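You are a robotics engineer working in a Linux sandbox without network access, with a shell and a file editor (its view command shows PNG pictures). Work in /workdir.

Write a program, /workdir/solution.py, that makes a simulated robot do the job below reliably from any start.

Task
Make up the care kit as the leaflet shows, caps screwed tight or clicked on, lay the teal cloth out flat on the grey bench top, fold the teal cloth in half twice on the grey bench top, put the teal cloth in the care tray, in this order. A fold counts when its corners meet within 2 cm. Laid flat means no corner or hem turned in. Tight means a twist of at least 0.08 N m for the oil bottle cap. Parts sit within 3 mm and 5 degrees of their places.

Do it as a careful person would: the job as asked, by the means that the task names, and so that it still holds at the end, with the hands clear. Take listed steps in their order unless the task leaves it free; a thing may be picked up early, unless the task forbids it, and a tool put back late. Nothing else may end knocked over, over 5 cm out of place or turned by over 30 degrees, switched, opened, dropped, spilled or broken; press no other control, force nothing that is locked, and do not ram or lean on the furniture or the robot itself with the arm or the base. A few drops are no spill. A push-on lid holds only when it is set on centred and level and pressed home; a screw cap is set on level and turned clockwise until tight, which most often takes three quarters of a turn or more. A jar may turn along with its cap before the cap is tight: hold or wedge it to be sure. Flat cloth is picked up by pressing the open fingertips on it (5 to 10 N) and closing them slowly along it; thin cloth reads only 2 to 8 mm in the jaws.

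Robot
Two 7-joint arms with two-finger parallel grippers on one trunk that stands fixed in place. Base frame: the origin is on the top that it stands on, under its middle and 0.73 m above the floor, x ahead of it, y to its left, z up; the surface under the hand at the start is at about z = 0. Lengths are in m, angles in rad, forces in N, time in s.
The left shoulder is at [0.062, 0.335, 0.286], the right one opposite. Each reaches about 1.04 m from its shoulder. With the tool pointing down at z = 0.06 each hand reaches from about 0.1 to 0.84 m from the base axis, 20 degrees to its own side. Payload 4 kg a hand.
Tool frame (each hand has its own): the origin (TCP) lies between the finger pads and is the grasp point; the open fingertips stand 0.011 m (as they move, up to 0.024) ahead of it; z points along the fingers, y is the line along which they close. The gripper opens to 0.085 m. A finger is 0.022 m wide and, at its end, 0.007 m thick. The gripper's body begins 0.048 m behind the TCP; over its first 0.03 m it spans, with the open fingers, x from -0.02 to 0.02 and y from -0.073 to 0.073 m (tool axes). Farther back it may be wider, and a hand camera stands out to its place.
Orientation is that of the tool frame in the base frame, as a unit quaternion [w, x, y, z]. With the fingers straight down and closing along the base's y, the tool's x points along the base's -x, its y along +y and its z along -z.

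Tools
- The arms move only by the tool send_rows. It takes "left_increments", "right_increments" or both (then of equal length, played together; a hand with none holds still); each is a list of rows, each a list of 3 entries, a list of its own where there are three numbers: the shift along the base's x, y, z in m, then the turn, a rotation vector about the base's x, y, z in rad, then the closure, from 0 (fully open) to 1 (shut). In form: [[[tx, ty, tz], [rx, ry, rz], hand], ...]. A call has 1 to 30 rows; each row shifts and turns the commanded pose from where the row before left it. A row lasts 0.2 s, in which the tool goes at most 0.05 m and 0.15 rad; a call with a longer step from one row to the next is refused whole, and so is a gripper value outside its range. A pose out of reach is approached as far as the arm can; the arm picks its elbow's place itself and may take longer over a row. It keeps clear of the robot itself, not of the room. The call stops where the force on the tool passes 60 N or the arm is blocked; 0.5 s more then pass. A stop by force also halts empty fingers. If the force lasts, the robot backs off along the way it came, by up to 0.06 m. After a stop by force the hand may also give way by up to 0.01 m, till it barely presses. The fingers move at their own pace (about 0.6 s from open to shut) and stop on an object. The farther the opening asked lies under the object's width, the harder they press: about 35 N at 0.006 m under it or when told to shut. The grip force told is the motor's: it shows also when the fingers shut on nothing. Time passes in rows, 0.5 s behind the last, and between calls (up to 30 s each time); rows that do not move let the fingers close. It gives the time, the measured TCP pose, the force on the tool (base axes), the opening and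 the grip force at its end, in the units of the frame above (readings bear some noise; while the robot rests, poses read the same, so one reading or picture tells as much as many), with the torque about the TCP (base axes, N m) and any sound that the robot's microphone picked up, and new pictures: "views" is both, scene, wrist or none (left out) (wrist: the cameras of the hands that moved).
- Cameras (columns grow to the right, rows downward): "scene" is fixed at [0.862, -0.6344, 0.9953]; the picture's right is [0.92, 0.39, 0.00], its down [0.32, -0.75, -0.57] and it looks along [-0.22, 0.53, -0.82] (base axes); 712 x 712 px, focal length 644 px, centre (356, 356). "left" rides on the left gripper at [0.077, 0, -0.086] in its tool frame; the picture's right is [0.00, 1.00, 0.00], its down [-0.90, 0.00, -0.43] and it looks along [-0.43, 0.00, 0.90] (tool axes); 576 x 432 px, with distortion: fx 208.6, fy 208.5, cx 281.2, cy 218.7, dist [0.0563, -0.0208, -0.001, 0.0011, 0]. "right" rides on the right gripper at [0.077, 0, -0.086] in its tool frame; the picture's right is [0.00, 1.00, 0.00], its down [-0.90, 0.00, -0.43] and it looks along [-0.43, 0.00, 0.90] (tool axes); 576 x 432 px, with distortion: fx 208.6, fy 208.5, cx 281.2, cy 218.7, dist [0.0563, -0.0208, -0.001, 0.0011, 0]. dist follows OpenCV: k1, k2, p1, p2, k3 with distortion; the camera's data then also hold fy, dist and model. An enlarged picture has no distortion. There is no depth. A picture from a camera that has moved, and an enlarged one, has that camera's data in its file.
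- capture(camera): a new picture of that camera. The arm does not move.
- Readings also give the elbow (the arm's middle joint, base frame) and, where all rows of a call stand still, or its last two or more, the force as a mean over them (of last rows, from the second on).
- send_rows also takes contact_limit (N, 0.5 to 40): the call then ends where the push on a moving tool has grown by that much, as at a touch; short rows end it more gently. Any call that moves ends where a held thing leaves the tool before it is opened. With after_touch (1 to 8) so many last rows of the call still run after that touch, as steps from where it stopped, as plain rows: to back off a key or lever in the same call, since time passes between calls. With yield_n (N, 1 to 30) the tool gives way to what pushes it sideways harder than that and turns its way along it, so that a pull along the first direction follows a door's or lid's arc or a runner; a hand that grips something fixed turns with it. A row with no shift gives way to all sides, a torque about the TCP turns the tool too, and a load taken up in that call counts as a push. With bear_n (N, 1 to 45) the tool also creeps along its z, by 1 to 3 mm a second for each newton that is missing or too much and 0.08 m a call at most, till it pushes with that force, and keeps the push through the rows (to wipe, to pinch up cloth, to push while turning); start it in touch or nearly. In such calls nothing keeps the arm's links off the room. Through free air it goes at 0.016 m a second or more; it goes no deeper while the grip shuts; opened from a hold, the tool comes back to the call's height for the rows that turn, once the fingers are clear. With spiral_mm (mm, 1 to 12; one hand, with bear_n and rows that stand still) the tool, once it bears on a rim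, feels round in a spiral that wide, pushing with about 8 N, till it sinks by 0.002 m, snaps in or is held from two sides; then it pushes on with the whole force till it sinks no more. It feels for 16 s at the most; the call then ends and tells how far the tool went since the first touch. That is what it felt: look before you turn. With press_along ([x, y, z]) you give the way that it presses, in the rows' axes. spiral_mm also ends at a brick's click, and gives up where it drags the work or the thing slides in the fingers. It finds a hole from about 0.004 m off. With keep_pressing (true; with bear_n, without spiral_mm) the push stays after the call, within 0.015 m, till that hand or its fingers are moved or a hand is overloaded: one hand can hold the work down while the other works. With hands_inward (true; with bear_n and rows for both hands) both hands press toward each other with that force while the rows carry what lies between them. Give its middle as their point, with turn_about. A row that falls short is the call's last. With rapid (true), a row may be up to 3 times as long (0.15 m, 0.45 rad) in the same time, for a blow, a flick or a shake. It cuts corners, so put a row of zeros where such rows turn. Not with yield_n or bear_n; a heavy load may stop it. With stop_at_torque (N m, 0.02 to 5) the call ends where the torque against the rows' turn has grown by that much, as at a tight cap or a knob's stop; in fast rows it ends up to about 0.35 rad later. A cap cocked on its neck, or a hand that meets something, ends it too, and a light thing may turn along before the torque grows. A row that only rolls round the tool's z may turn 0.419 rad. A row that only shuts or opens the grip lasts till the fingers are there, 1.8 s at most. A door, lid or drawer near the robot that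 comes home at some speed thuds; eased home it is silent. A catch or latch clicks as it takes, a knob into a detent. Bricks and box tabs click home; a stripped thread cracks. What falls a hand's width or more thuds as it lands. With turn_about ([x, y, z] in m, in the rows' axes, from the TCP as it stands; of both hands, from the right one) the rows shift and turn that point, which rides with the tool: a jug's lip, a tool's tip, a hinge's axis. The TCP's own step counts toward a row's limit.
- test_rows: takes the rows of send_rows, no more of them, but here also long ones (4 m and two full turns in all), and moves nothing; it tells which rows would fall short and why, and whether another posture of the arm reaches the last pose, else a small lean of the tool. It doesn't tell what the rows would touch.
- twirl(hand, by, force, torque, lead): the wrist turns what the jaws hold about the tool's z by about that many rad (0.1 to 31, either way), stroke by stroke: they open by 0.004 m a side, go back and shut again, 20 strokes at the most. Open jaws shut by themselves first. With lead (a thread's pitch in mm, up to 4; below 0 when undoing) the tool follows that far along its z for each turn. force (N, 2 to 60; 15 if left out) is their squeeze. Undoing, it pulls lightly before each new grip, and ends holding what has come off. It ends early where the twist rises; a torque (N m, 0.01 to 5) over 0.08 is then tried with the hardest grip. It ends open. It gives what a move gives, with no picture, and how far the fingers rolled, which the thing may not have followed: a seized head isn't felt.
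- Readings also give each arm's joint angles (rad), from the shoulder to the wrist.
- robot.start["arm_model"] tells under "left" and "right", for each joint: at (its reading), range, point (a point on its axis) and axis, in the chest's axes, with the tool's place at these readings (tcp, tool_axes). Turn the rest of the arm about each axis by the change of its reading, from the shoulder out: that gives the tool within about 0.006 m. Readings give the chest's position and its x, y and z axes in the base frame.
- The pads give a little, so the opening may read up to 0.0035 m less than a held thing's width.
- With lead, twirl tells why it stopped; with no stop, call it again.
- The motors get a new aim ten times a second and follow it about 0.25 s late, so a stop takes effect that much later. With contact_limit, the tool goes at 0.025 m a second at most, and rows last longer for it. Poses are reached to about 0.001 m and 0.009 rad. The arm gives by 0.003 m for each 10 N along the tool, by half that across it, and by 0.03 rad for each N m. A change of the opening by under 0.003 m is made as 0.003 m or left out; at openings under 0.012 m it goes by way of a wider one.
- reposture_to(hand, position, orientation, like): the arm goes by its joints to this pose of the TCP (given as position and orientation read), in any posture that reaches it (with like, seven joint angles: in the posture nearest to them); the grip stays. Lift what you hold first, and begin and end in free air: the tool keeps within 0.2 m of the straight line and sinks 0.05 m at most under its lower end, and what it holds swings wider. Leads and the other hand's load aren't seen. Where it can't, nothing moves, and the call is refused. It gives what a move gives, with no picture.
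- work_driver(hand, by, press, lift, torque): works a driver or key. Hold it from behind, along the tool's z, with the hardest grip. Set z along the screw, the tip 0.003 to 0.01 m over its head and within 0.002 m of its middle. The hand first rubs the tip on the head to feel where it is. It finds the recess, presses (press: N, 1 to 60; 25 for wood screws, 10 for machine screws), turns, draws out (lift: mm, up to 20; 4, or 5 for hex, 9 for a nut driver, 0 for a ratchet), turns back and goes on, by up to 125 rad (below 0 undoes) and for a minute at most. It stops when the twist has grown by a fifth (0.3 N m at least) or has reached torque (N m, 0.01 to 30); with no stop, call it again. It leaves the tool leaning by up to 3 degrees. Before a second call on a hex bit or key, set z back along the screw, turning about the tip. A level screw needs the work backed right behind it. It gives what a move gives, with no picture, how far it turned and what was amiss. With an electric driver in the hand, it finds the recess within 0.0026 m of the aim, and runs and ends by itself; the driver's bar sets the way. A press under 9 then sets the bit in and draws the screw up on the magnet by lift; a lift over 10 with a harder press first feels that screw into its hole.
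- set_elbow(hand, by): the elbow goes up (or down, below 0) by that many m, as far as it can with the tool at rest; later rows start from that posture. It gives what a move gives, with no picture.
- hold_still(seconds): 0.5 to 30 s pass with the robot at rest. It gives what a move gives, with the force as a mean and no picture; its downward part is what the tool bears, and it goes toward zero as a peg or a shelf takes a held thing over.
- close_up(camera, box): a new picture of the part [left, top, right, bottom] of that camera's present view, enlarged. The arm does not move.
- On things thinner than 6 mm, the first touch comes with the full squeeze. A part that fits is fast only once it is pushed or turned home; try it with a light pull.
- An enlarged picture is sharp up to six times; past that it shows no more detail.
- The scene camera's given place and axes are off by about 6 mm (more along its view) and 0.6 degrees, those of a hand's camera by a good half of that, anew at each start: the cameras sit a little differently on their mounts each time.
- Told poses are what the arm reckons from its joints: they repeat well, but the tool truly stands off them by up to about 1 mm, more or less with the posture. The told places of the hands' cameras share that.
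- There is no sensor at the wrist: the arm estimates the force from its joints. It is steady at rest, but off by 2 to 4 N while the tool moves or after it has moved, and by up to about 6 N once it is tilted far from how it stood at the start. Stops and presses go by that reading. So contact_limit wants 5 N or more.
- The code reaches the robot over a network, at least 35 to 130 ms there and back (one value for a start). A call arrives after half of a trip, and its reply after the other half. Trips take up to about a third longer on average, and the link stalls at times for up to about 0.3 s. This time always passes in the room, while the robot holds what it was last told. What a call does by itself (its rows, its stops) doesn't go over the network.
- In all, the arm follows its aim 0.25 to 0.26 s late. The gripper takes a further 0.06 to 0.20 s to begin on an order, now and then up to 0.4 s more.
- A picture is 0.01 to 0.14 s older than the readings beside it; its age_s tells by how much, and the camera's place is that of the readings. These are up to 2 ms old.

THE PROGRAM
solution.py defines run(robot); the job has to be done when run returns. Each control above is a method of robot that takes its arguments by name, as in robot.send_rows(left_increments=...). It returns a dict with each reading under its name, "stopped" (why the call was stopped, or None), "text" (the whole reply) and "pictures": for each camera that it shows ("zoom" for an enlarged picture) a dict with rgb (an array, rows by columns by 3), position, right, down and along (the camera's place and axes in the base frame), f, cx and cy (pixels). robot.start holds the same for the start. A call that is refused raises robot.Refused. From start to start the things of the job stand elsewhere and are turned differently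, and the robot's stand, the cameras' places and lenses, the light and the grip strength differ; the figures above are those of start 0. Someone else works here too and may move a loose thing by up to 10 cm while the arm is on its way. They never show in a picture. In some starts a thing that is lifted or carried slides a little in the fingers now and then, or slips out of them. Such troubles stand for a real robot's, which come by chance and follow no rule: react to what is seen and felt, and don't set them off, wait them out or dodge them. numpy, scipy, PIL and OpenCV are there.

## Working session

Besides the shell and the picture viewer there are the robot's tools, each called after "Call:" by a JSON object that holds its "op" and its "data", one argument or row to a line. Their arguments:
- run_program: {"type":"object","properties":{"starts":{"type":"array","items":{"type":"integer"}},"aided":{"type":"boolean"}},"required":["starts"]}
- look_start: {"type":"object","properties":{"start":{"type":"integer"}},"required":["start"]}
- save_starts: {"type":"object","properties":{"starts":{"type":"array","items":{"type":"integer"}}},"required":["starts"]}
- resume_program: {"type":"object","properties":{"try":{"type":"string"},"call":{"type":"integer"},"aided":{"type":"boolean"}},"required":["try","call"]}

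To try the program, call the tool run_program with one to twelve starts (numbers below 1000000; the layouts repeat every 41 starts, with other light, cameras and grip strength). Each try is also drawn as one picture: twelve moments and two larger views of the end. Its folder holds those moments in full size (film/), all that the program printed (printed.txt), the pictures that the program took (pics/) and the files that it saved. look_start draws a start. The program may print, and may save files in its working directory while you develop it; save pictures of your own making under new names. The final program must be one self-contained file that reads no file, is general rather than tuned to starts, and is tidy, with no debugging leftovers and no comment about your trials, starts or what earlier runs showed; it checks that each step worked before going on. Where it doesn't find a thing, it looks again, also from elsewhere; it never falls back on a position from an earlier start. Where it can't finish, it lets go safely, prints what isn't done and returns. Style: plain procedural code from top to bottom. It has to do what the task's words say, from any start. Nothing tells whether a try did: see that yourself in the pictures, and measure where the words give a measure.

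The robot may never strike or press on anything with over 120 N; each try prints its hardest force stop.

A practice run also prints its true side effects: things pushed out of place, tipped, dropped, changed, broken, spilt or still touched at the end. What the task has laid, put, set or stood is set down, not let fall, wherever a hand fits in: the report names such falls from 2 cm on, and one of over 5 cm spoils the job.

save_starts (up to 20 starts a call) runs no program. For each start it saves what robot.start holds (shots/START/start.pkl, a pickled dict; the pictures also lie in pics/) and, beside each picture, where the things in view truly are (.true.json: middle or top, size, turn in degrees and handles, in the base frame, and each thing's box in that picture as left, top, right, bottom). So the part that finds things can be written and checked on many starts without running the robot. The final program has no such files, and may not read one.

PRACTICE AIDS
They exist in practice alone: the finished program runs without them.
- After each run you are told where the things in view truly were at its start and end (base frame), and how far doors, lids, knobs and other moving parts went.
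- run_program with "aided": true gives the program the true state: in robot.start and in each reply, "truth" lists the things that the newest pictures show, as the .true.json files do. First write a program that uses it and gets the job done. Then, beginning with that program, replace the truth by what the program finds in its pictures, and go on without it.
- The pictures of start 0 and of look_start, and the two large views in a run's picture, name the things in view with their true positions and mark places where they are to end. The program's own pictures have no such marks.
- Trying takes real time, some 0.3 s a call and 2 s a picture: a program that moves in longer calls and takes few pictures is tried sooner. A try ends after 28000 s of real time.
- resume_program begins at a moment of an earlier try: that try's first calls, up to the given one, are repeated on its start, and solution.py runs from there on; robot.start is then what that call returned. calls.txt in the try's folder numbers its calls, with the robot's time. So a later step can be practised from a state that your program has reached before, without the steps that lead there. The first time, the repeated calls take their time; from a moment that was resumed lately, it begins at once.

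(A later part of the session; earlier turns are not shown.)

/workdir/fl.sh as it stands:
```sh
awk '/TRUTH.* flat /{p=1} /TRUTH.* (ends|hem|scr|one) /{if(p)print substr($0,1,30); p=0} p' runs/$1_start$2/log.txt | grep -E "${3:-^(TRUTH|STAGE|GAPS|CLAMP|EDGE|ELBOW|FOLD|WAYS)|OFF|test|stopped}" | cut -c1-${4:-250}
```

```bash
cd /workdir && for s in $(ls -d runs/032_start* | sed 's/.*start//'); do echo "== $s"; ./fl.sh 032 $s '^(TRUTH|STAGE|GAPS|CLAMP|FOLD )' 170 | awk '/slid/{l=$0; next} /CLAMP/{print l} {print}' | grep -v -E "near|smoothed| scr | hem | flat " | head -9; done; grep -n "^T =" tmp/src_032/d_fold.py tmp/src_031/d_fold.py
```

```text
== 0
TRUTH 0 slid1 A0.90 0.92 0.009 pairs [281.0, 282.0, 287.0, 291.0, 401.0, 406.0] ((0.477 0.066 0.002) (0.471 -0.221 0.002) (0.751 -0.233 -0.022) (0.758 0.058 -0.015))
CLAMP [[0.757, 0.0355, 0.003], [0.757, -0.2138, 0.003]] 0.085 (0.6569 0.6554) (-0.0014 -0.0074)
TRUTH 0 missed A0.90 0.92 0.009 pairs [281.0, 282.0, 287.0, 291.0, 401.0, 406.0] ((0.477 0.066 0.002) (0.471 -0.221 0.002) (0.751 -0.233 -0.022) (0.758 0.058 -0.015))
TRUTH 0 slid1 A0.81 0.85 0.009 pairs [246.0, 259.0, 288.0, 289.0, 381.0, 386.0] ((0.496 0.058 0.002) (0.498 -0.231 0.002) (0.739 -0.231 -0.047) (0.751 0.057 -0.041))
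CLAMP [[0.757, 0.0348, 0.003], [0.757, -0.2124, 0.003]] 0.085 (0.6569 0.6551) (-0.0014 -0.0074)
TRUTH 0 missed A0.81 0.85 0.009 pairs [246.0, 259.0, 288.0, 289.0, 381.0, 386.0] ((0.496 0.058 0.002) (0.498 -0.231 0.002) (0.739 -0.231 -0.047) (0.751 0.057 -0.041))
TRUTH 0 slid1 A0.72 0.74 0.009 pairs [225.0, 235.0, 286.0, 290.0, 367.0, 370.0] ((0.526 0.06 0.002) (0.524 -0.23 0.002) (0.736 -0.232 -0.072) (0.749 0.054 -0.072))
CLAMP [[0.757, 0.0318, 0.003], [0.757, -0.2128, 0.003]] 0.085 (0.6571 0.6552) (-0.0014 -0.0074)
TRUTH 0 missed A0.72 0.74 0.009 pairs [225.0, 235.0, 286.0, 290.0, 367.0, 370.0] ((0.526 0.06 0.002) (0.524 -0.23 0.002) (0.736 -0.232 -0.072) (0.749 0.054 -0.072))
== 1
TRUTH 1 slid1 A0.94 0.95 0.009 pairs [286.0, 287.0, 291.0, 295.0, 406.0, 413.0] ((0.478 -0.242 0.001) (0.764 -0.234 -0.016) (0.758 0.061 -0.016) (0.473 0.049 0.003))
CLAMP [[0.757, 0.0371, 0.003], [0.757, -0.2146, 0.003]] 0.085 (0.6628 0.6652) (0.0005 0.0005)
TRUTH 1 missed A0.94 0.95 0.009 pairs [286.0, 287.0, 291.0, 293.0, 406.0, 412.0] ((0.478 -0.242 0.001) (0.764 -0.234 -0.016) (0.758 0.059 -0.019) (0.473 0.049 0.003))
TRUTH 1 slid1 A0.87 0.89 0.009 pairs [271.0, 274.0, 290.0, 291.0, 395.0, 402.0] ((0.49 -0.244 0.001) (0.762 -0.231 -0.033) (0.752 0.059 -0.032) (0.484 0.047 0.003))
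CLAMP [[0.757, 0.037, 0.003], [0.757, -0.2131, 0.003]] 0.085 (0.6628 0.665) (0.0005 0.0005)
TRUTH 1 missed A0.87 0.89 0.009 pairs [271.0, 274.0, 290.0, 291.0, 395.0, 402.0] ((0.49 -0.244 0.001) (0.762 -0.231 -0.033) (0.752 0.059 -0.033) (0.484 0.047 0.003))
TRUTH 1 slid1 A0.79 0.81 0.009 pairs [246.0, 246.0, 289.0, 291.0, 376.0, 385.0] ((0.511 -0.246 0.001) (0.749 -0.233 -0.059) (0.743 0.056 -0.055) (0.504 0.045 0.003))
CLAMP [[0.757, 0.0337, 0.003], [0.757, -0.2135, 0.003]] 0.085 (0.6632 0.6651) (0.0005 0.0005)
TRUTH 1 missed A0.79 0.81 0.009 pairs [245.0, 246.0, 289.0, 291.0, 375.0, 385.0] ((0.511 -0.246 0.001) (0.748 -0.233 -0.059) (0.743 0.056 -0.055) (0.504 0.045 0.003))
== 11
TRUTH 11 slid1 A0.92 0.96 0.006 pairs [283.0, 285.0, 289.0, 294.0, 405.0, 409.0] ((0.473 0.065 0.003) (0.758 0.06 -0.009) (0.751 -0.234 -0.013) (0.469 -0.224 0.001))
CLAMP [[0.757, 0.035, 0.003], [0.757, -0.2123, 0.003]] 0.085 (0.6626 0.6644) (0.002 0.002)
TRUTH 11 missed A0.93 0.96 0.006 pairs [283.0, 285.0, 289.0, 294.0, 405.0, 409.0] ((0.473 0.065 0.003) (0.758 0.06 -0.009) (0.751 -0.234 -0.013) (0.469 -0.224 0.001))
TRUTH 11 slid1 A0.87 0.9 0.007 pairs [272.0, 277.0, 290.0, 291.0, 399.0, 401.0] ((0.481 0.062 0.003) (0.757 0.058 -0.022) (0.751 -0.233 -0.024) (0.48 -0.228 0.001))
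CLAMP [[0.757, 0.0343, 0.003], [0.757, -0.2108, 0.003]] 0.085 (0.6627 0.6642) (0.002 0.002)
TRUTH 11 missed A0.87 0.9 0.008 pairs [268.0, 278.0, 290.0, 290.0, 398.0, 399.0] ((0.481 0.062 0.003) (0.758 0.057 -0.019) (0.747 -0.233 -0.023) (0.48 -0.228 0.001))
TRUTH 11 slid1 A0.81 0.83 0.007 pairs [250.0, 268.0, 287.0, 290.0, 385.0, 390.0] ((0.498 0.059 0.003) (0.763 0.054 -0.037) (0.746 -0.232 -0.04) (0.499 -0.231 0.001))
CLAMP [[0.757, 0.032, 0.003], [0.757, -0.2087, 0.003]] 0.085 (0.663 0.6639) (0.002 0.002)
TRUTH 11 missed A0.79 0.83 0.007 pairs [250.0, 262.0, 284.0, 292.0, 382.0, 388.0] ((0.499 0.058 0.003) (0.758 0.057 -0.039) (0.748 -0.227 -0.051) (0.504 -0.234 0.001))
== 13
TRUTH 13 slid1 A0.93 0.96 0.006 pairs [282.0, 287.0, 289.0, 293.0, 401.0, 413.0] ((0.471 -0.303 0.002) (0.471 -0.014 0.001) (0.758 -0.006 -0.012) (0.752 -0.299 -0.022))
CLAMP [[0.757, -0.0279, 0.003], [0.757, -0.2829, 0.003]] 0.085 (0.658 0.6497) (-0.0024 -0.024)
TRUTH 13 missed A0.93 0.96 0.006 pairs [282.0, 287.0, 289.0, 293.0, 401.0, 413.0] ((0.471 -0.303 0.002) (0.471 -0.014 0.001) (0.758 -0.006 -0.012) (0.752 -0.299 -0.022))
TRUTH 13 slid1 A0.84 0.86 0.006 pairs [251.0, 257.0, 288.0, 290.0, 377.0, 392.0] ((0.491 -0.306 0.002) (0.49 -0.016 0.001) (0.744 -0.009 -0.04) (0.738 -0.297 -0.041))
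CLAMP [[0.757, -0.0309, 0.003], [0.757, -0.2829, 0.003]] 0.085 (0.6585 0.6497) (-0.0024 -0.024)
TRUTH 13 missed A0.85 0.86 0.006 pairs [251.0, 257.0, 288.0, 290.0, 377.0, 392.0] ((0.491 -0.306 0.002) (0.49 -0.016 0.001) (0.744 -0.009 -0.04) (0.738 -0.297 -0.041))
TRUTH 13 slid1 A0.75 0.77 0.007 pairs [228.0, 238.0, 289.0, 290.0, 362.0, 382.0] ((0.517 -0.304 0.002) (0.517 -0.015 0.001) (0.745 -0.006 -0.067) (0.734 -0.296 -0.069))
CLAMP [[0.757, -0.0301, 0.003], [0.757, -0.282, 0.003]] 0.085 (0.6584 0.6494) (-0.0024 -0.024)
TRUTH 13 missed A0.75 0.77 0.007 pairs [228.0, 238.0, 289.0, 290.0, 362.0, 382.0] ((0.517 -0.304 0.002) (0.517 -0.015 0.001) (0.745 -0.006 -0.067) (0.734 -0.296 -0.069))
== 15
TRUTH 15 slid1 A0.94 0.96 0.006 pairs [284.0, 286.0, 292.0, 294.0, 402.0, 416.0] ((0.757 -0.235 -0.014) (0.472 -0.223 0.001) (0.474 0.069 0.001) (0.758 0.059 -0.009))
CLAMP [[0.757, 0.0332, 0.003], [0.757, -0.2137, 0.003]] 0.085 (0.6633 0.6651) (0.0005 0.0005)
TRUTH 15 missed A0.94 0.96 0.006 pairs [284.0, 286.0, 292.0, 294.0, 402.0, 416.0] ((0.757 -0.235 -0.014) (0.472 -0.223 0.001) (0.474 0.069 0.001) (0.758 0.059 -0.009))
TRUTH 15 slid1 A0.87 0.89 0.008 pairs [267.0, 273.0, 289.0, 292.0, 392.0, 401.0] ((0.749 -0.233 -0.031) (0.484 -0.228 0.001) (0.481 0.064 0.001) (0.753 0.056 -0.026))
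CLAMP [[0.757, 0.0333, 0.003], [0.757, -0.2105, 0.003]] 0.085 (0.6633 0.6646) (0.0005 0.0005)
TRUTH 15 missed A0.87 0.89 0.008 pairs [267.0, 273.0, 289.0, 292.0, 392.0, 401.0] ((0.749 -0.233 -0.031) (0.484 -0.228 0.001) (0.481 0.064 0.001) (0.753 0.056 -0.026))
TRUTH 15 slid1 A0.79 0.82 0.006 pairs [238.0, 249.0, 290.0, 294.0, 376.0, 384.0] ((0.737 -0.234 -0.051) (0.505 -0.231 0.001) (0.5 0.063 0.001) (0.744 0.056 -0.046))
CLAMP [[0.757, 0.0326, 0.003], [0.757, -0.2095, 0.003]] 0.085 (0.6634 0.6645) (0.0005 0.0005)
TRUTH 15 missed A0.79 0.82 0.006 pairs [241.0, 248.0, 288.0, 294.0, 375.0, 385.0] ((0.74 -0.234 -0.052) (0.505 -0.231 0.001) (0.501 0.063 0.001) (0.744 0.054 -0.047))
== 19
TRUTH 19 slid1 A0.95 0.96 0.007 pairs [286.0, 288.0, 291.0, 291.0, 405.0, 412.0] ((0.759 -0.279 -0.011) (0.755 0.009 0.004) (0.469 0.014 0.001) (0.468 -0.277 0.002))
CLAMP [[0.757, -0.0139, 0.003], [0.757, -0.2629, 0.003]] 0.085 (0.6625 0.6579) (0.001 0.0001)
TRUTH 19 missed A0.95 0.96 0.007 pairs [286.0, 288.0, 291.0, 291.0, 405.0, 412.0] ((0.759 -0.279 -0.011) (0.755 0.009 0.004) (0.469 0.014 0.001) (0.468 -0.277 0.002))
TRUTH 19 slid1 A0.88 0.92 0.008 pairs [275.0, 280.0, 286.0, 292.0, 400.0, 401.0] ((0.753 -0.28 -0.029) (0.758 0.006 -0.017) (0.479 0.011 0.001) (0.48 -0.281 0.002))
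CLAMP [[0.757, -0.0166, 0.003], [0.757, -0.2643, 0.003]] 0.085 (0.663 0.6582) (0.001 0.0001)
TRUTH 19 missed A0.88 0.92 0.008 pairs [276.0, 280.0, 284.0, 292.0, 399.0, 401.0] ((0.754 -0.279 -0.029) (0.758 0.005 -0.017) (0.479 0.011 0.001) (0.48 -0.281 0.002))
TRUTH 19 slid1 A0.82 0.83 0.006 pairs [250.0, 258.0, 287.0, 292.0, 384.0, 386.0] ((0.745 -0.28 -0.051) (0.753 0.007 -0.038) (0.498 0.009 0.001) (0.501 -0.283 0.002))
CLAMP [[0.757, -0.0164, 0.003], [0.757, -0.2627, 0.003]] 0.085 (0.663 0.6579) (0.001 0.0001)
TRUTH 19 missed A0.82 0.83 0.006 pairs [250.0, 258.0, 287.0, 292.0, 384.0, 386.0] ((0.745 -0.28 -0.051) (0.753 0.007 -0.038) (0.498 0.009 0.001) (0.501 -0.283 0.002))
== 2
TRUTH 2 slid1 A0.94 0.95 0.007 pairs [285.0, 288.0, 289.0, 293.0, 402.0, 414.0] ((0.758 -0.235 -0.018) (0.471 -0.222 0.001) (0.475 0.067 0.001) (0.76 0.058 -0.006))
CLAMP [[0.757, 0.035, 0.003], [0.757, -0.2155, 0.003]] 0.085 (0.6631 0.6654) (0.0005 0.0005)
TRUTH 2 missed A0.94 0.95 0.007 pairs [285.0, 287.0, 289.0, 292.0, 402.0, 413.0] ((0.757 -0.234 -0.018) (0.471 -0.222 0.001) (0.475 0.067 0.001) (0.76 0.058 -0.005))
TRUTH 2 slid1 A0.87 0.9 0.006 pairs [265.0, 278.0, 290.0, 291.0, 397.0, 398.0] ((0.748 -0.232 -0.036) (0.486 -0.228 0.001) (0.484 0.063 0.001) (0.761 0.057 -0.022))
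CLAMP [[0.757, 0.0354, 0.003], [0.757, -0.2133, 0.003]] 0.085 (0.663 0.665) (0.0005 0.0005)
TRUTH 2 missed A0.87 0.9 0.006 pairs [265.0, 280.0, 289.0, 291.0, 397.0, 398.0] ((0.748 -0.231 -0.036) (0.486 -0.228 0.001) (0.484 0.063 0.001) (0.763 0.057 -0.021))
TRUTH 2 slid1 A0.79 0.83 0.006 pairs [235.0, 257.0, 282.0, 291.0, 374.0, 380.0] ((0.734 -0.227 -0.056) (0.506 -0.229 0.001) (0.503 0.062 0.001) (0.754 0.054 -0.052))
CLAMP [[0.757, 0.0336, 0.003], [0.757, -0.2126, 0.003]] 0.085 (0.6633 0.6649) (0.0005 0.0005)
TRUTH 2 missed A0.78 0.83 0.006 pairs [235.0, 257.0, 282.0, 291.0, 374.0, 380.0] ((0.734 -0.227 -0.056) (0.506 -0.229 0.001) (0.503 0.062 0.001) (0.754 0.054 -0.053))
== 25
TRUTH 25 slid1 A0.95 0.96 0.007 pairs [283.0, 287.0, 287.0, 291.0, 401.0, 410.0] ((0.472 0.06 0.005) (0.754 0.055 -0.014) (0.759 -0.232 -0.018) (0.473 -0.231 0.001))
CLAMP [[0.757, 0.0375, 0.003], [0.757, -0.2162, 0.003]] 0.085 (0.6628 0.6655) (0.0005 0.0005)
TRUTH 25 missed A0.95 0.96 0.007 pairs [283.0, 287.0, 287.0, 291.0, 401.0, 410.0] ((0.472 0.06 0.005) (0.754 0.055 -0.014) (0.759 -0.232 -0.018) (0.473 -0.231 0.001))
TRUTH 25 slid1 A0.89 0.9 0.007 pairs [266.0, 267.0, 284.0, 294.0, 391.0, 395.0] ((0.484 0.06 0.005) (0.749 0.054 -0.029) (0.75 -0.23 -0.034) (0.486 -0.234 0.001))
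CLAMP [[0.757, 0.0366, 0.003], [0.757, -0.2144, 0.003]] 0.085 (0.6629 0.6652) (0.0005 0.0005)
TRUTH 25 missed A0.89 0.9 0.007 pairs [266.0, 267.0, 284.0, 294.0, 391.0, 395.0] ((0.484 0.06 0.005) (0.749 0.054 -0.029) (0.75 -0.23 -0.034) (0.486 -0.234 0.001))
TRUTH 25 slid1 A0.80 0.83 0.007 pairs [245.0, 250.0, 283.0, 294.0, 376.0, 384.0] ((0.504 0.06 0.005) (0.743 0.052 -0.049) (0.747 -0.231 -0.057) (0.504 -0.234 0.001))
CLAMP [[0.757, 0.0339, 0.003], [0.757, -0.2144, 0.003]] 0.085 (0.6632 0.6652) (0.0005 0.0005)
TRUTH 25 missed A0.80 0.83 0.007 pairs [247.0, 250.0, 282.0, 294.0, 376.0, 384.0] ((0.504 0.06 0.005) (0.744 0.051 -0.051) (0.747 -0.231 -0.057) (0.504 -0.234 0.001))
== 3
TRUTH 3 slid1 A0.99 0.99 0.008 pairs [291.0, 292.0, 293.0, 293.0, 411.0, 416.0] ((0.465 -0.234 0.001) (0.757 -0.235 0.004) (0.761 0.058 -0.01) (0.47 0.059 0.001))
CLAMP [[0.757, 0.0366, 0.003], [0.757, -0.2151, 0.003]] 0.085 (0.6624 0.6648) (0.002 0.002)
TRUTH 3 missed A0.99 0.99 0.008 pairs [291.0, 292.0, 293.0, 293.0, 411.0, 416.0] ((0.465 -0.234 0.001) (0.757 -0.235 0.004) (0.761 0.058 -0.009) (0.47 0.059 0.001))
TRUTH 3 slid1 A0.99 0.99 0.008 pairs [291.0, 292.0, 293.0, 293.0, 411.0, 416.0] ((0.465 -0.234 0.001) (0.757 -0.235 0.004) (0.761 0.058 -0.01) (0.47 0.059 0.001))
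CLAMP [[0.757, 0.0368, 0.003], [0.757, -0.2146, 0.003]] 0.085 (0.6624 0.6647) (0.002 0.002)
STAGE under 24 ((465 -234 1) (757 -235 4) (761 58 -9) (470 59 1)) (291 292 293 293 411 416)
GAPS (0.0016 0.0016) ([-4.1, -0.1, 1.4] [-1.2, 1.8, 3.3])
STAGE clamped 25 ((469 -236 1) (756 -231 16) (762 52 21) (472 57 1)) (283 287 291 293 405 411)
FOLD [[0.757, 0.0368, 0.003], [0.757, -0.2146, 0.003]] [[0.4781, 0.039, 0.013], [0.4696, -0.2129, 0.013]] -0.0064
== 7
TRUTH 7 slid1 A0.91 0.92 0.007 pairs [284.0, 285.0, 289.0, 294.0, 404.0, 410.0] ((0.472 0.053 0.002) (0.472 -0.236 0.002) (0.755 -0.235 -0.019) (0.756 0.059 -0.014))
CLAMP [[0.757, 0.0357, 0.003], [0.757, -0.2134, 0.003]] 0.085 (0.6569 0.6553) (-0.0014 -0.0074)
TRUTH 7 missed A0.91 0.92 0.007 pairs [284.0, 285.0, 289.0, 294.0, 404.0, 410.0] ((0.472 0.053 0.002) (0.472 -0.236 0.002) (0.755 -0.235 -0.019) (0.756 0.059 -0.014))
TRUTH 7 slid1 A0.83 0.86 0.007 pairs [254.0, 267.0, 290.0, 291.0, 384.0, 397.0] ((0.488 0.048 0.002) (0.495 -0.242 0.002) (0.745 -0.233 -0.044) (0.752 0.058 -0.037))
CLAMP [[0.757, 0.0343, 0.003], [0.757, -0.2132, 0.003]] 0.085 (0.657 0.6553) (-0.0014 -0.0074)
TRUTH 7 missed A0.83 0.86 0.007 pairs [254.0, 267.0, 290.0, 291.0, 384.0, 397.0] ((0.488 0.048 0.002) (0.495 -0.242 0.002) (0.745 -0.233 -0.044) (0.752 0.058 -0.037))
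TRUTH 7 slid1 A0.74 0.76 0.007 pairs [233.0, 241.0, 290.0, 292.0, 369.0, 381.0] ((0.513 0.048 0.002) (0.52 -0.242 0.002) (0.741 -0.233 -0.071) (0.745 0.059 -0.061))
CLAMP [[0.757, 0.0334, 0.003], [0.757, -0.212, 0.003]] 0.085 (0.657 0.6551) (-0.0014 -0.0074)
TRUTH 7 missed A0.74 0.76 0.007 pairs [233.0, 241.0, 290.0, 292.0, 369.0, 381.0] ((0.513 0.048 0.002) (0.52 -0.242 0.002) (0.741 -0.233 -0.071) (0.745 0.059 -0.061))
== 8
TRUTH 8 slid1 A0.89 0.92 0.007 pairs [281.0, 282.0, 288.0, 289.0, 401.0, 406.0] ((0.479 -0.046 0.003) (0.475 -0.335 0.007) (0.755 -0.342 -0.024) (0.759 -0.054 -0.023))
CLAMP [[0.757, -0.072, 0.003], [0.757, -0.3234, 0.003]] 0.085 (0.6606 0.6438) (-0.0034 -0.0408)
TRUTH 8 missed A0.89 0.92 0.007 pairs [281.0, 282.0, 288.0, 289.0, 401.0, 406.0] ((0.479 -0.046 0.003) (0.475 -0.335 0.007) (0.755 -0.342 -0.024) (0.759 -0.054 -0.023))
TRUTH 8 slid1 A0.80 0.81 0.007 pairs [251.0, 254.0, 288.0, 290.0, 383.0, 384.0] ((0.503 -0.052 0.003) (0.506 -0.342 0.007) (0.749 -0.341 -0.057) (0.751 -0.053 -0.052))
CLAMP [[0.757, -0.0712, 0.003], [0.757, -0.322, 0.003]] 0.085 (0.6604 0.6432) (-0.0034 -0.0408)
TRUTH 8 missed A0.80 0.81 0.007 pairs [251.0, 254.0, 288.0, 290.0, 383.0, 384.0] ((0.503 -0.052 0.003) (0.506 -0.342 0.007) (0.749 -0.341 -0.057) (0.751 -0.053 -0.052))
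TRUTH 8 slid1 A0.69 0.7 0.007 pairs [229.0, 231.0, 287.0, 290.0, 368.0, 370.0] ((0.535 -0.05 0.003) (0.534 -0.34 0.007) (0.745 -0.341 -0.087) (0.746 -0.054 -0.087))
CLAMP [[0.757, -0.0719, 0.003], [0.757, -0.322, 0.003]] 0.085 (0.6606 0.6432) (-0.0034 -0.0408)
TRUTH 8 missed A0.69 0.7 0.007 pairs [229.0, 231.0, 287.0, 290.0, 368.0, 370.0] ((0.535 -0.05 0.003) (0.534 -0.34 0.007) (0.745 -0.341 -0.087) (0.746 -0.054 -0.087))
== 9
TRUTH 9 slid1 A0.96 0.96 0.007 pairs [278.0, 289.0, 291.0, 294.0, 402.0, 412.0] ((0.746 0.059 -0.014) (0.756 -0.231 0.006) (0.462 -0.225 0.003) (0.468 0.064 0.001))
CLAMP [[0.757, 0.033, 0.003], [0.757, -0.2144, 0.003]] 0.085 (0.6628 0.6647) (0.002 0.002)
TRUTH 9 missed A0.96 0.96 0.007 pairs [278.0, 289.0, 292.0, 294.0, 403.0, 412.0] ((0.746 0.06 -0.014) (0.756 -0.231 0.006) (0.462 -0.225 0.003) (0.468 0.064 0.001))
TRUTH 9 slid1 A0.89 0.91 0.008 pairs [264.0, 281.0, 288.0, 290.0, 393.0, 401.0] ((0.742 0.058 -0.021) (0.754 -0.23 -0.023) (0.474 -0.229 0.003) (0.479 0.061 0.001))
CLAMP [[0.757, 0.0318, 0.003], [0.757, -0.2136, 0.003]] 0.085 (0.663 0.6646) (0.002 0.002)
TRUTH 9 missed A0.89 0.91 0.008 pairs [263.0, 281.0, 287.0, 290.0, 393.0, 400.0] ((0.741 0.058 -0.022) (0.753 -0.229 -0.026) (0.474 -0.229 0.003) (0.479 0.061 0.001))
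TRUTH 9 slid1 A0.82 0.85 0.008 pairs [241.0, 256.0, 284.0, 290.0, 375.0, 383.0] ((0.733 0.055 -0.037) (0.749 -0.228 -0.048) (0.498 -0.235 0.003) (0.495 0.055 0.001))
CLAMP [[0.757, 0.0327, 0.003], [0.757, -0.2124, 0.003]] 0.085 (0.6629 0.6644) (0.002 0.002)
TRUTH 9 missed A0.81 0.83 0.008 pairs [240.0, 254.0, 284.0, 290.0, 376.0, 381.0] ((0.733 0.057 -0.037) (0.749 -0.226 -0.051) (0.501 -0.236 0.003) (0.496 0.054 0.001))
tmp/src_032/d_fold.py:5:T = dict(over=0.034, x=0.027, inset=0.02, slant=0.85, mid=1.1, end=1.0, roll0=0.05, r=1.0, deep=0.041, land=0.013, span=0.677)
tmp/src_031/d_fold.py:5:T = dict(over=0.043, inset=0.022, back=0.013, slant=0.7, mid=1.0, end=0.65, roll0=0.2, roll1=2.95, lean=0.08, top=0.10)
```

```bash
cd /workdir && for s in 0 11; do awk '/^CLAMP/{p=1} p{print; n++} n>7{exit}' runs/032_start$s/log.txt | cut -c1-420; done; sed -n '/^def take_corners/,/^def at_the/p' tmp/src_032/d_fold.py; sed -n '/^def hand_points/,/^def calibrate_left/p' src/bb_kit.py
```

```text
CLAMP [[0.757, 0.0355, 0.003], [0.757, -0.2138, 0.003]] 0.085 (0.6569 0.6554) (-0.0014 -0.0074)
  mv t=177.2 w=535 (l 26 [0.7313, 0.1142, 0.0625] e [0.8, -0.2, -0.1] gap 0.0853 0.2 F [0.8, 0.0, -0.9] q7 0.791 ) (r 26 [0.7232, -0.2918, 0.0591] e [-0.5, 0.8, -1.4] gap 0.0853 0.0 F [-2.2, -0.7, -0.6] q7 -2.002 )
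ELBOW [0.4471, 0.4401, 0.4099] [0.452, 0.3911, 0.4268] [0.0001, 0.0002, -0.0015]
  mv t=180.8 w=540 (l 3 [0.7408, 0.0646, 0.033] e [2.5, 0.7, 1.9] gap 0.0853 0.0 F [5.0, -0.2, 2.1] q7 0.895 ) (r 3 [0.7369, -0.2415, 0.0361] e [3.1, 0.7, 6.4] gap 0.0853 0.2 F [3.4, -3.7, 6.3] q7 -1.995 )
  mv t=181.9 w=541 (l 3 [0.7418, 0.0604, 0.0301] e [-3.1, 38.6, 25.2] gap 0.0853 0.1 F [1.9, -1.3, -1.2] q7 0.892 OFF) (r 3 [0.7387, -0.238, 0.0316] e [-3.4, -37.9, 27.6] gap 0.0853 0.1 F [-4.1, -0.6, 0.4] q7 -2.002 OFF) stopped in row 1 (right hand): the force on the tool changed by as much as was asked; the commanded pose now lies on the row's line, as far along as the tool got
  mv t=183.8 w=543 (l 6 [0.6947, 0.1122, 0.2148] e [-0.2, 0.4, 0.1] gap 0.0853 0.0 F [1.0, 0.3, -1.5] q7 0.431 ) (r 6 [0.6929, -0.2896, 0.215] e [-0.5, 0.5, 0.4] gap 0.0853 0.1 F [-1.1, -0.5, -0.5] q7 -2.498 )
  mv t=189.8 w=549 (l 23 [0.5207, -0.031, 0.3448] e [-0.3, -1.0, 0.8] gap 0.0853 0.0 F [0.8, 0.0, -0.8] q7 -0.576 ) (r 23 [0.4202, -0.4503, 0.2805] e [0.2, -0.3, 0.5] gap 0.0853 0.1 F [-1.2, 2.8, 0.1] q7 0.431 )
  snap 23 left
CLAMP [[0.757, 0.035, 0.003], [0.757, -0.2123, 0.003]] 0.085 (0.6626 0.6644) (0.002 0.002)
  mv t=271.8 w=819 (l 26 [0.7347, 0.097, 0.0734] e [-0.8, -0.9, -2.3] gap 0.0851 0.1 F [0.0, -1.2, 1.8] q7 0.391 ) (r 26 [0.7361, -0.2756, 0.076] e [0.6, -0.4, 0.3] gap 0.0851 0.1 F [0.4, -0.6, 2.2] q7 -2.3 )
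ELBOW [0.4429, 0.439, 0.423] [0.4428, 0.3591, 0.4569] [0.0001, -0.0001, 0.0005]
  mv t=275.2 w=823 (l 3 [0.7426, 0.0526, 0.0369] e [0.2, -0.2, 0.2] gap 0.0851 0.1 F [1.8, -2.0, 1.9] q7 0.635 ) (r 3 [0.7426, -0.231, 0.0365] e [0.2, -0.8, -0.2] gap 0.0851 0.1 F [-0.5, -2.7, 2.5] q7 -2.286 )
  mv t=277.7 w=830 (l 3 [0.7491, 0.0241, 0.0138] e [1.0, 8.8, 9.6] gap 0.0851 0.2 F [4.8, -2.9, 3.1] q7 0.611 ) (r 3 [0.7485, -0.1998, 0.0132] e [0.4, -7.2, 9.0] gap 0.0851 0.1 F [5.4, 0.5, 1.0] q7 -2.29 ) stopped in row 3 (left hand): the force on the tool changed by as much as was asked; the commanded pose now lies on the row's line, as far along as the tool got
  mv t=280.4 w=834 (l 6 [0.6933, 0.1058, 0.2113] e [-1.6, 0.5, -0.8] gap 0.0851 0.0 F [-0.2, -1.8, 2.3] q7 0.311 ) (r 6 [0.6925, -0.286, 0.2119] e [-2.4, -3.4, -0.2] gap 0.0851 0.0 F [-0.9, -1.6, 2.3] q7 -2.616 )
  mv t=285.6 w=839 (l 23 [0.5196, -0.0291, 0.342] e [-1.4, 0.9, -2.0] gap 0.0851 0.1 F [-0.2, 0.4, 0.9] q7 -0.599 ) (r 23 [0.42, -0.4511, 0.28] e [0.0, -1.1, 0.0] gap 0.0851 0.1 F [0.0, -0.3, -0.6] q7 0.349 )
  snap 28 left
def take_corners(far, rolls):
    """Takes the overhanging corners by their faces: a finger slips in under each and lifts it as the hand shuts.

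    Gives the places of these fingertips, or None with both hands empty and clear.
    """
    points = np.array([vec(EDGE + T["x"], y, 0.003) for y in far[:, 1] - T["inset"] * SIDES[:, 0]])
    gap = min(OPEN, (points[0, 1] - points[1, 1] - 0.014) / 2 / np.cos(T["slant"]))
    how = T["slant"], rolls + T["roll0"]
    under = both(points - T["deep"] * EZ, *how, gap)
    above = both(points + vec(-0.06, 0, 0.17) + 0.09 * EY * SIDES, *how, gap, 0.24)
    trace("CLAMP", points, gap, [arm_span(h, *under[h][:2]) for h in HANDS], [off_box(under[h][0] + hand_points(gap) @ under[h][1].T, 0 * EZ, np.eye(3), (0, -1, -1), (EDGE, 1, 0)).min() for h in HANDS])
    arrived = done(move(above, drawn_back(under, 0.11, 0.2)))
    if arrived:
        elbow = S["left"]["elbow"]
        note(S["robot"].set_elbow(hand="left", by=0.1))
        trace("ELBOW", elbow, S["left"]["elbow"], S["left"]["p"] - S["left"]["aim"])
        arrived = done(move(drawn_back(under, 0.05))) and done(move(under, contact_limit=14))
    if arrived:
        trace("stage", "under", points.mean(0), np.ptp(points[:, 1]) / 2 + 0.06)
        trace("ELBOW", S["left"]["elbow"], S["left"]["force"], S["right"]["force"])
        shutting = [both(points, *how, g) for g in (*np.linspace(gap, 0.015, 6)[1:], 0)]
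        if done(move(both(points, *how, gap, 0.05), *shutting, {"rows": 3})):
            trace("GAPS", [S[h]["gap"] for h in HANDS], [S[h]["force"] for h in HANDS])
            trace("stage", "clamped", points.mean(0), np.ptp(points[:, 1]) / 2 + 0.06)
            for h in HANDS: snap(h, tips(h), 0.07)
            if all(map(holds, HANDS)):
                return points
        move(both(points, *how, 0.025), {"rows": 2}, both(points - 0.02 * EZ, *how, 0.04, 0.05))
    move({h: (S[h]["p"] + 0.004 * EX - 0.11 * S[h]["R"][:, 2],) for h in HANDS}, above)
    return None


def carry(legs):
    """Plays legs with the cloth in both hands, and tells whether they still have it."""
    return done(move(*legs)) and all(map(holds, HANDS))


def fold(P, ahead, layers):
    """Folds the side that faces ahead over onto the opposite one, and gives the outline then."""
    rolls = vec(0, np.pi)
    for _ in range(4):
        corners = over_the_edge(P, ahead, layers)
        if corners is None:
            break
        near, far = corners
        first = take_corners(far, rolls)
        if first is not None:
            last = near + (far - first) * (1, -1, 0) + T["land"] * EZ
            arc = ((0.09, 0.04, 0.6), (0.25, 0.093, 1.1), (0.43, 0.124, 1.45), (0.61, 0.124, 1.75), (0.79, 0.097, 2.1),
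                   (0.92, 0.055, 2.45), (0.985, 0.018, 2.85), (1, 0, 3.08))
            legs = [both(first + t * (last - first) + height * (T["r"] * EZ - 0.03 * EY * SIDES),
                         np.interp(t, (0, 0.25, 0.9, 1), (T["slant"], T["mid"], T["mid"], T["end"])), rolls + roll) for t, height, roll in arc]
            trace("FOLD", first, last, min(room(np.vstack([leg[h][0] + hand_points(0) @ leg[h][1].T for h in HANDS]), ["bench"]) for leg in legs))
            if carry(legs[:5]):
                trace("stage", "hang", (first + last).mean(0) / 2 + 0.05 * EZ, 0.2)
                if carry(legs[5:]):
                    trace("stage", "laid", last.mean(0) + 0.05 * EX, 0.2)
                    for h in HANDS: snap(h, tips(h), 0.07)
            move(*[both(last + offset, T["end"], rolls + 3.08, 0.02, speed) for offset, speed in (
                (0, 0.12), (0, 0.12), (0, 0.12), (0.035 * EY * SIDES + 0.002 * EZ, 0.06), (0.04 * EY * SIDES + 0.08 * EZ, 0.2))])
            S["trailing"] = -EX
            return look_at_cloth()
        P, ahead = look_at_cloth(), EX
        show(P, [], "missed")
    return P


def ways_in(reach, half):
    """Legs that lay the folded cloth, which hangs so far from the hands, into the tray's compartment; the easiest first."""
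    (c, R), ways = S["tray"], []
    path = ((reach - 0.05, reach + 0.05, 1.45, 0.0), (reach + 0.006, reach + 0.035, 1.45, 0.0), (reach - 0.015, reach - 0.02, 1.2, 0.0),
            (0.045, 0.04, 0.7, 0.0), (0.012, 0.012, 0.3, 0.0), (0, 0, 0.1, 0.0), (0, 0, 0.1, 0.016))
    for way, *slants in itertools.product((R[:, 0], R[:, 1], -R[:, 0], -R[:, 1]), *[(0.75, 0.6, 0.45, 0.3)] * 2):
        if way[0] > 0.3:
            ends = c + R @ vec(0, -0.039, 0.018) + (reach - CLOTH / 4) * way + half * SIDES * np.cross(EZ, way)
            legs = [both(ends - back * way + z * EZ, np.maximum(slants, 0.55 * roll), roll, gap, 0.14, way) for back, z, roll, gap in path]
            hands = [np.array([leg[h][0] + hand_points(leg[h][2]) @ leg[h][1].T for leg in legs[1:]]) for h in HANDS]
            apart = np.linalg.norm(hands[0][2:, :, None] - hands[1][2:, None], axis=3).min()
            spans = [arm_span(h, *legs[-1][h][:2]) for h in HANDS]
            skew = sum(abs(legs[-1][h][1][:, 2] @ way) for h in HANDS)
            cost = skew - sum(slants) + 500 * max(0, 0.003 - room(np.vstack(hands).reshape(-1, 3))) + 200 * max(0, 0.012 - apart)
            ways.append((cost + 50 * max(0, max(spans) - 0.69), legs, slants, bearing(way), room(np.vstack(hands).reshape(-1, 3)), apart, skew))
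    ways = sorted(ways, key=lambda way: way[0])
    trace("WAYSIN", [w[:1] + w[2:] for w in ways[:2]])
    return [way[1] for way in ways]


def stow(P):
    """Lifts the folded cloth by two corners, one of them with all its loose ends, and lays it into the tray."""
    for ahead in (EY, EX, EX, EX):
        corners = over_the_edge(P, ahead, 4)
        if corners is None:
            return False
        near, far = corners
        first = take_corners(far, 0)
        if first is not None:
            break
        P = look_at_cloth()
        show(P, [], "missed")
    else:
        return False
    lift = [both(first - back * EX + z * EZ, T["slant"], roll) for back, z, roll in ((0.02, 0.035, 0.7), (0.08, 0.11, 1.3), (0.11, 0.18, 1.45))]
    options = ways_in((first - near)[:, 0].mean(), norm(first[0] - first[1]) / 2 - 0.002)
    legs = next((legs for legs in options[:6] if reachable(*lift[1:], *legs[1:6:2])), options[0])
    if not carry(lift):
        move(*lift[::-1], both(first - 0.05 * EX + 0.01 * EZ, T["slant"], 0.1), {h: (None, None, 0.03) for h in HANDS})
        lift_off(HANDS)
        return False
    laid = carry(legs[:2] + [{"rows": 3}])
    trace("stage", "hang", S["tray"][0] + 0.07 * EZ, 0.18)
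    laid = carry(legs[2:6]) and laid
    trace("stage", "laid", S["tray"][0], 0.16)
    for h in HANDS: snap(h, tips(h), 0.07)
    move(legs[6], {"rows": 2}, drawn_back(legs[6], 0.04, 0.06), drawn_back(legs[6], 0.12, 0.2))
    return laid
def hand_points(gap):
    """Points on the fingers, the gripper's body, its camera and the wrist, in the tool's frame."""
    tip, half = reach_of_tips(gap), gap / 2
    fingers = [(x, s * (half + y), tip - back)
               for back, wide, thick in ((0, 0.011, 0.007), (0.012, 0.011, 0.012), (0.024, 0.011, 0.014), (0.036, 0.014, 0.024),
                                         (0.048, 0.02, 0.034))
               for x in (-wide, 0, wide) for y in (0, thick) for s in (-1, 1)]
    body = [(x, y, z) for x in (-0.02, 0.02) for y in np.linspace(-0.073, 0.073, 9) for z in (-0.048, -0.075)]
    camera = block((55, 80, 102), (-17, 17), (-73, -110)), block((50, 78), (-48, -16, 16, 48), (-130, -170))
    wrist = rings((-80, 43), (-130, 47), (-190, 48), (-250, 48), (-320, 60))[::4]
    return np.vstack([fingers, body, *camera, wrist])


def off_box(points, c, R, low, high):
    q = (points - c) @ R
    out = np.maximum(vec(*low) - q, q - vec(*high))
    return np.linalg.norm(np.maximum(out, 0), axis=-1) + np.minimum(out.max(-1), 0)


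def room(points, but=()):
    """The least distance from these points to anything that stands on the bench or beside it."""
    level = np.eye(3)
    boxes = [(0 * EZ, level, (0, 0.4, 0), (0.367, 0.77, 0.062)), (0 * EZ, level, (0, 0.42, 0), (0.345, 0.75, 0.13)),
             (vec(0.358, 0, 0), rot(-0.63 * EY), (-0.1, -0.11, 0), (0, 0.38, 0.34)),
             (0 * EZ, level, (0.69, 0.65, 0.28), (0.9, 0.9, 0.34))]
    if "board" in S and "board" not in but:
        boxes.append((*S["board"], (-0.125, -0.065, 0), (0.125, 0.065, 0.008)))
    if "tray" not in but:
        boxes += [(*S["tray"], low / 1000, high / 1000) for low, high in (
            (vec(-99, 59, 0), vec(99, 135, 24.4)), (vec(-99, -135, 0), vec(99, 59, 6)), (vec(-99, -135, 0), vec(-93, 59, 30)),
            (vec(93, -135, 0), vec(99, 59, 30)), (vec(-99, -135, 0), vec(99, -129, 30)))]
    gaps = [off_box(points, *box).min() for box in boxes] + [points[..., 2].min() + 0.004 * ("bench" in but)]
    for name, (c, R) in S["things"].items():
        if name not in but:
            q, r = (points - c) @ R, RADIUS[name]
            if name != OIL:
                q = np.stack([np.hypot(q[..., 0], q[..., 1]), 0 * q[..., 0], q[..., 2]], -1)
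            gaps.append(off_box(q, 0 * EZ, level, (-r, -r, 0), (r, r, HEIGHT[name])).min())
    return min(gaps)


def strain(h, p, R):
    """0 for a pose that is easy to reach, 1 at the edge of the reach."""
    span = arm_span(h, p, R)
    return max(0, (span - 0.66) / 0.055, (0.36 - span) / 0.07) ** 2


def travel(p, R, gap=None):
    """Takes the left hand to a pose by the lowest way that passes clear, going round things while it carries a part."""
    start, R0, load = S["left"]["aim"], S["left"]["aim_R"], S["held"]
    points, stops = hand_points(max(S["left"]["gap"], gap or 0)), []
    if load:
        points = np.vstack([points, S["grip"][0] + np.vstack(PIECES[load])[::3] @ S["grip"][1].T])
        stops = [c + far * heading(a) for c, far in ((p, 0.08), ((start + p) / 2, 0.09)) for a in np.arange(8) * np.pi / 4]
        stops = [q for q in stops if 0.41 < q[0] < 0.68 and (in_compartment(q) or S["tray"][0][1] < q[1] < 0.66)]
    turning, ways = 0.3 * roll_along("left", [(p, R)])[1][0], []
    for z, stop, turn_at in itertools.product(np.arange(min(start[2], p[2]), 0.33, 0.012), [p] + stops, (1, 3)):
        high = max(z, p[2])
        corners = np.array([start, at(start, max(z, start[2])), at(stop, high if stop is p else z), at(stop, high), at(p, high), p])
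        lengths = np.linalg.norm(np.diff(corners, axis=0), axis=1)
        lengths[turn_at] = max(lengths[turn_at], turning)
        ways.append((lengths @ (corners[1:, 2] + corners[:-1, 2]), corners[1:], [R0] * turn_at + [R] * (5 - turn_at)))
    for _, corners, axes in sorted(ways, key=lambda way: way[0]):
        legs = [{"left": (q, leaned("left", q, A) if q[2] > p[2] else A, gap), "speed": 0.18} for q, A in zip(corners, axes)]
        swept = rows_for(legs[:1] + [dict(leg, speed=0.08) for leg in legs[1:4]])["left"][len(rows_for(legs[:1])["left"]) - 1:]
        if room(np.array([q + points @ A.T for q, A, _ in swept]), [load]) > 0.011:
            break
    trace("WAY", corners[:4])
    return done(move(*[part for leg in legs for part in (leg, {})][:-1]))


# ---------------------------------------------------------------- looking for the parts

def look_round(h, centre, stations, radius):
    """Pictures of a spot from places round it, taken in the order that suits the wrist."""
    if abs(wrap(yaw_of(S[h]["R"]) - stations[-1][3])) < abs(wrap(yaw_of(S[h]["R"]) - stations[0][3])):
        stations = stations[::-1]
    views = []
    if S[h]["p"][2] < 0.2:
        go(h, at(S[h]["p"], 0.22), down(yaw_of(S[h]["R"])) if S[h]["p"][2] > 0.12 else None)
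    for x, y, z, yaw in stations:
        p = hand_for_eye(h, centre + vec(x, y, z), down(yaw))
        go(h, p, leaned(h, p, down(yaw)), None if S["held"] else OPEN)
        views.append(snap(h, centre, radius, 0.0))
    return views


def look_over_goods(shift):
    stations = ((-0.1, 0, 0.4, 0), (-0.02, 0.15, 0.4, -np.pi / 2), (0.07, 0, 0.4, -np.pi), (-0.02, -0.16, 0.4, -1.5 * np.pi))
    return look_round("left", GOODS + shift * EY, stations, 0.28)


def calibrate_left():
```

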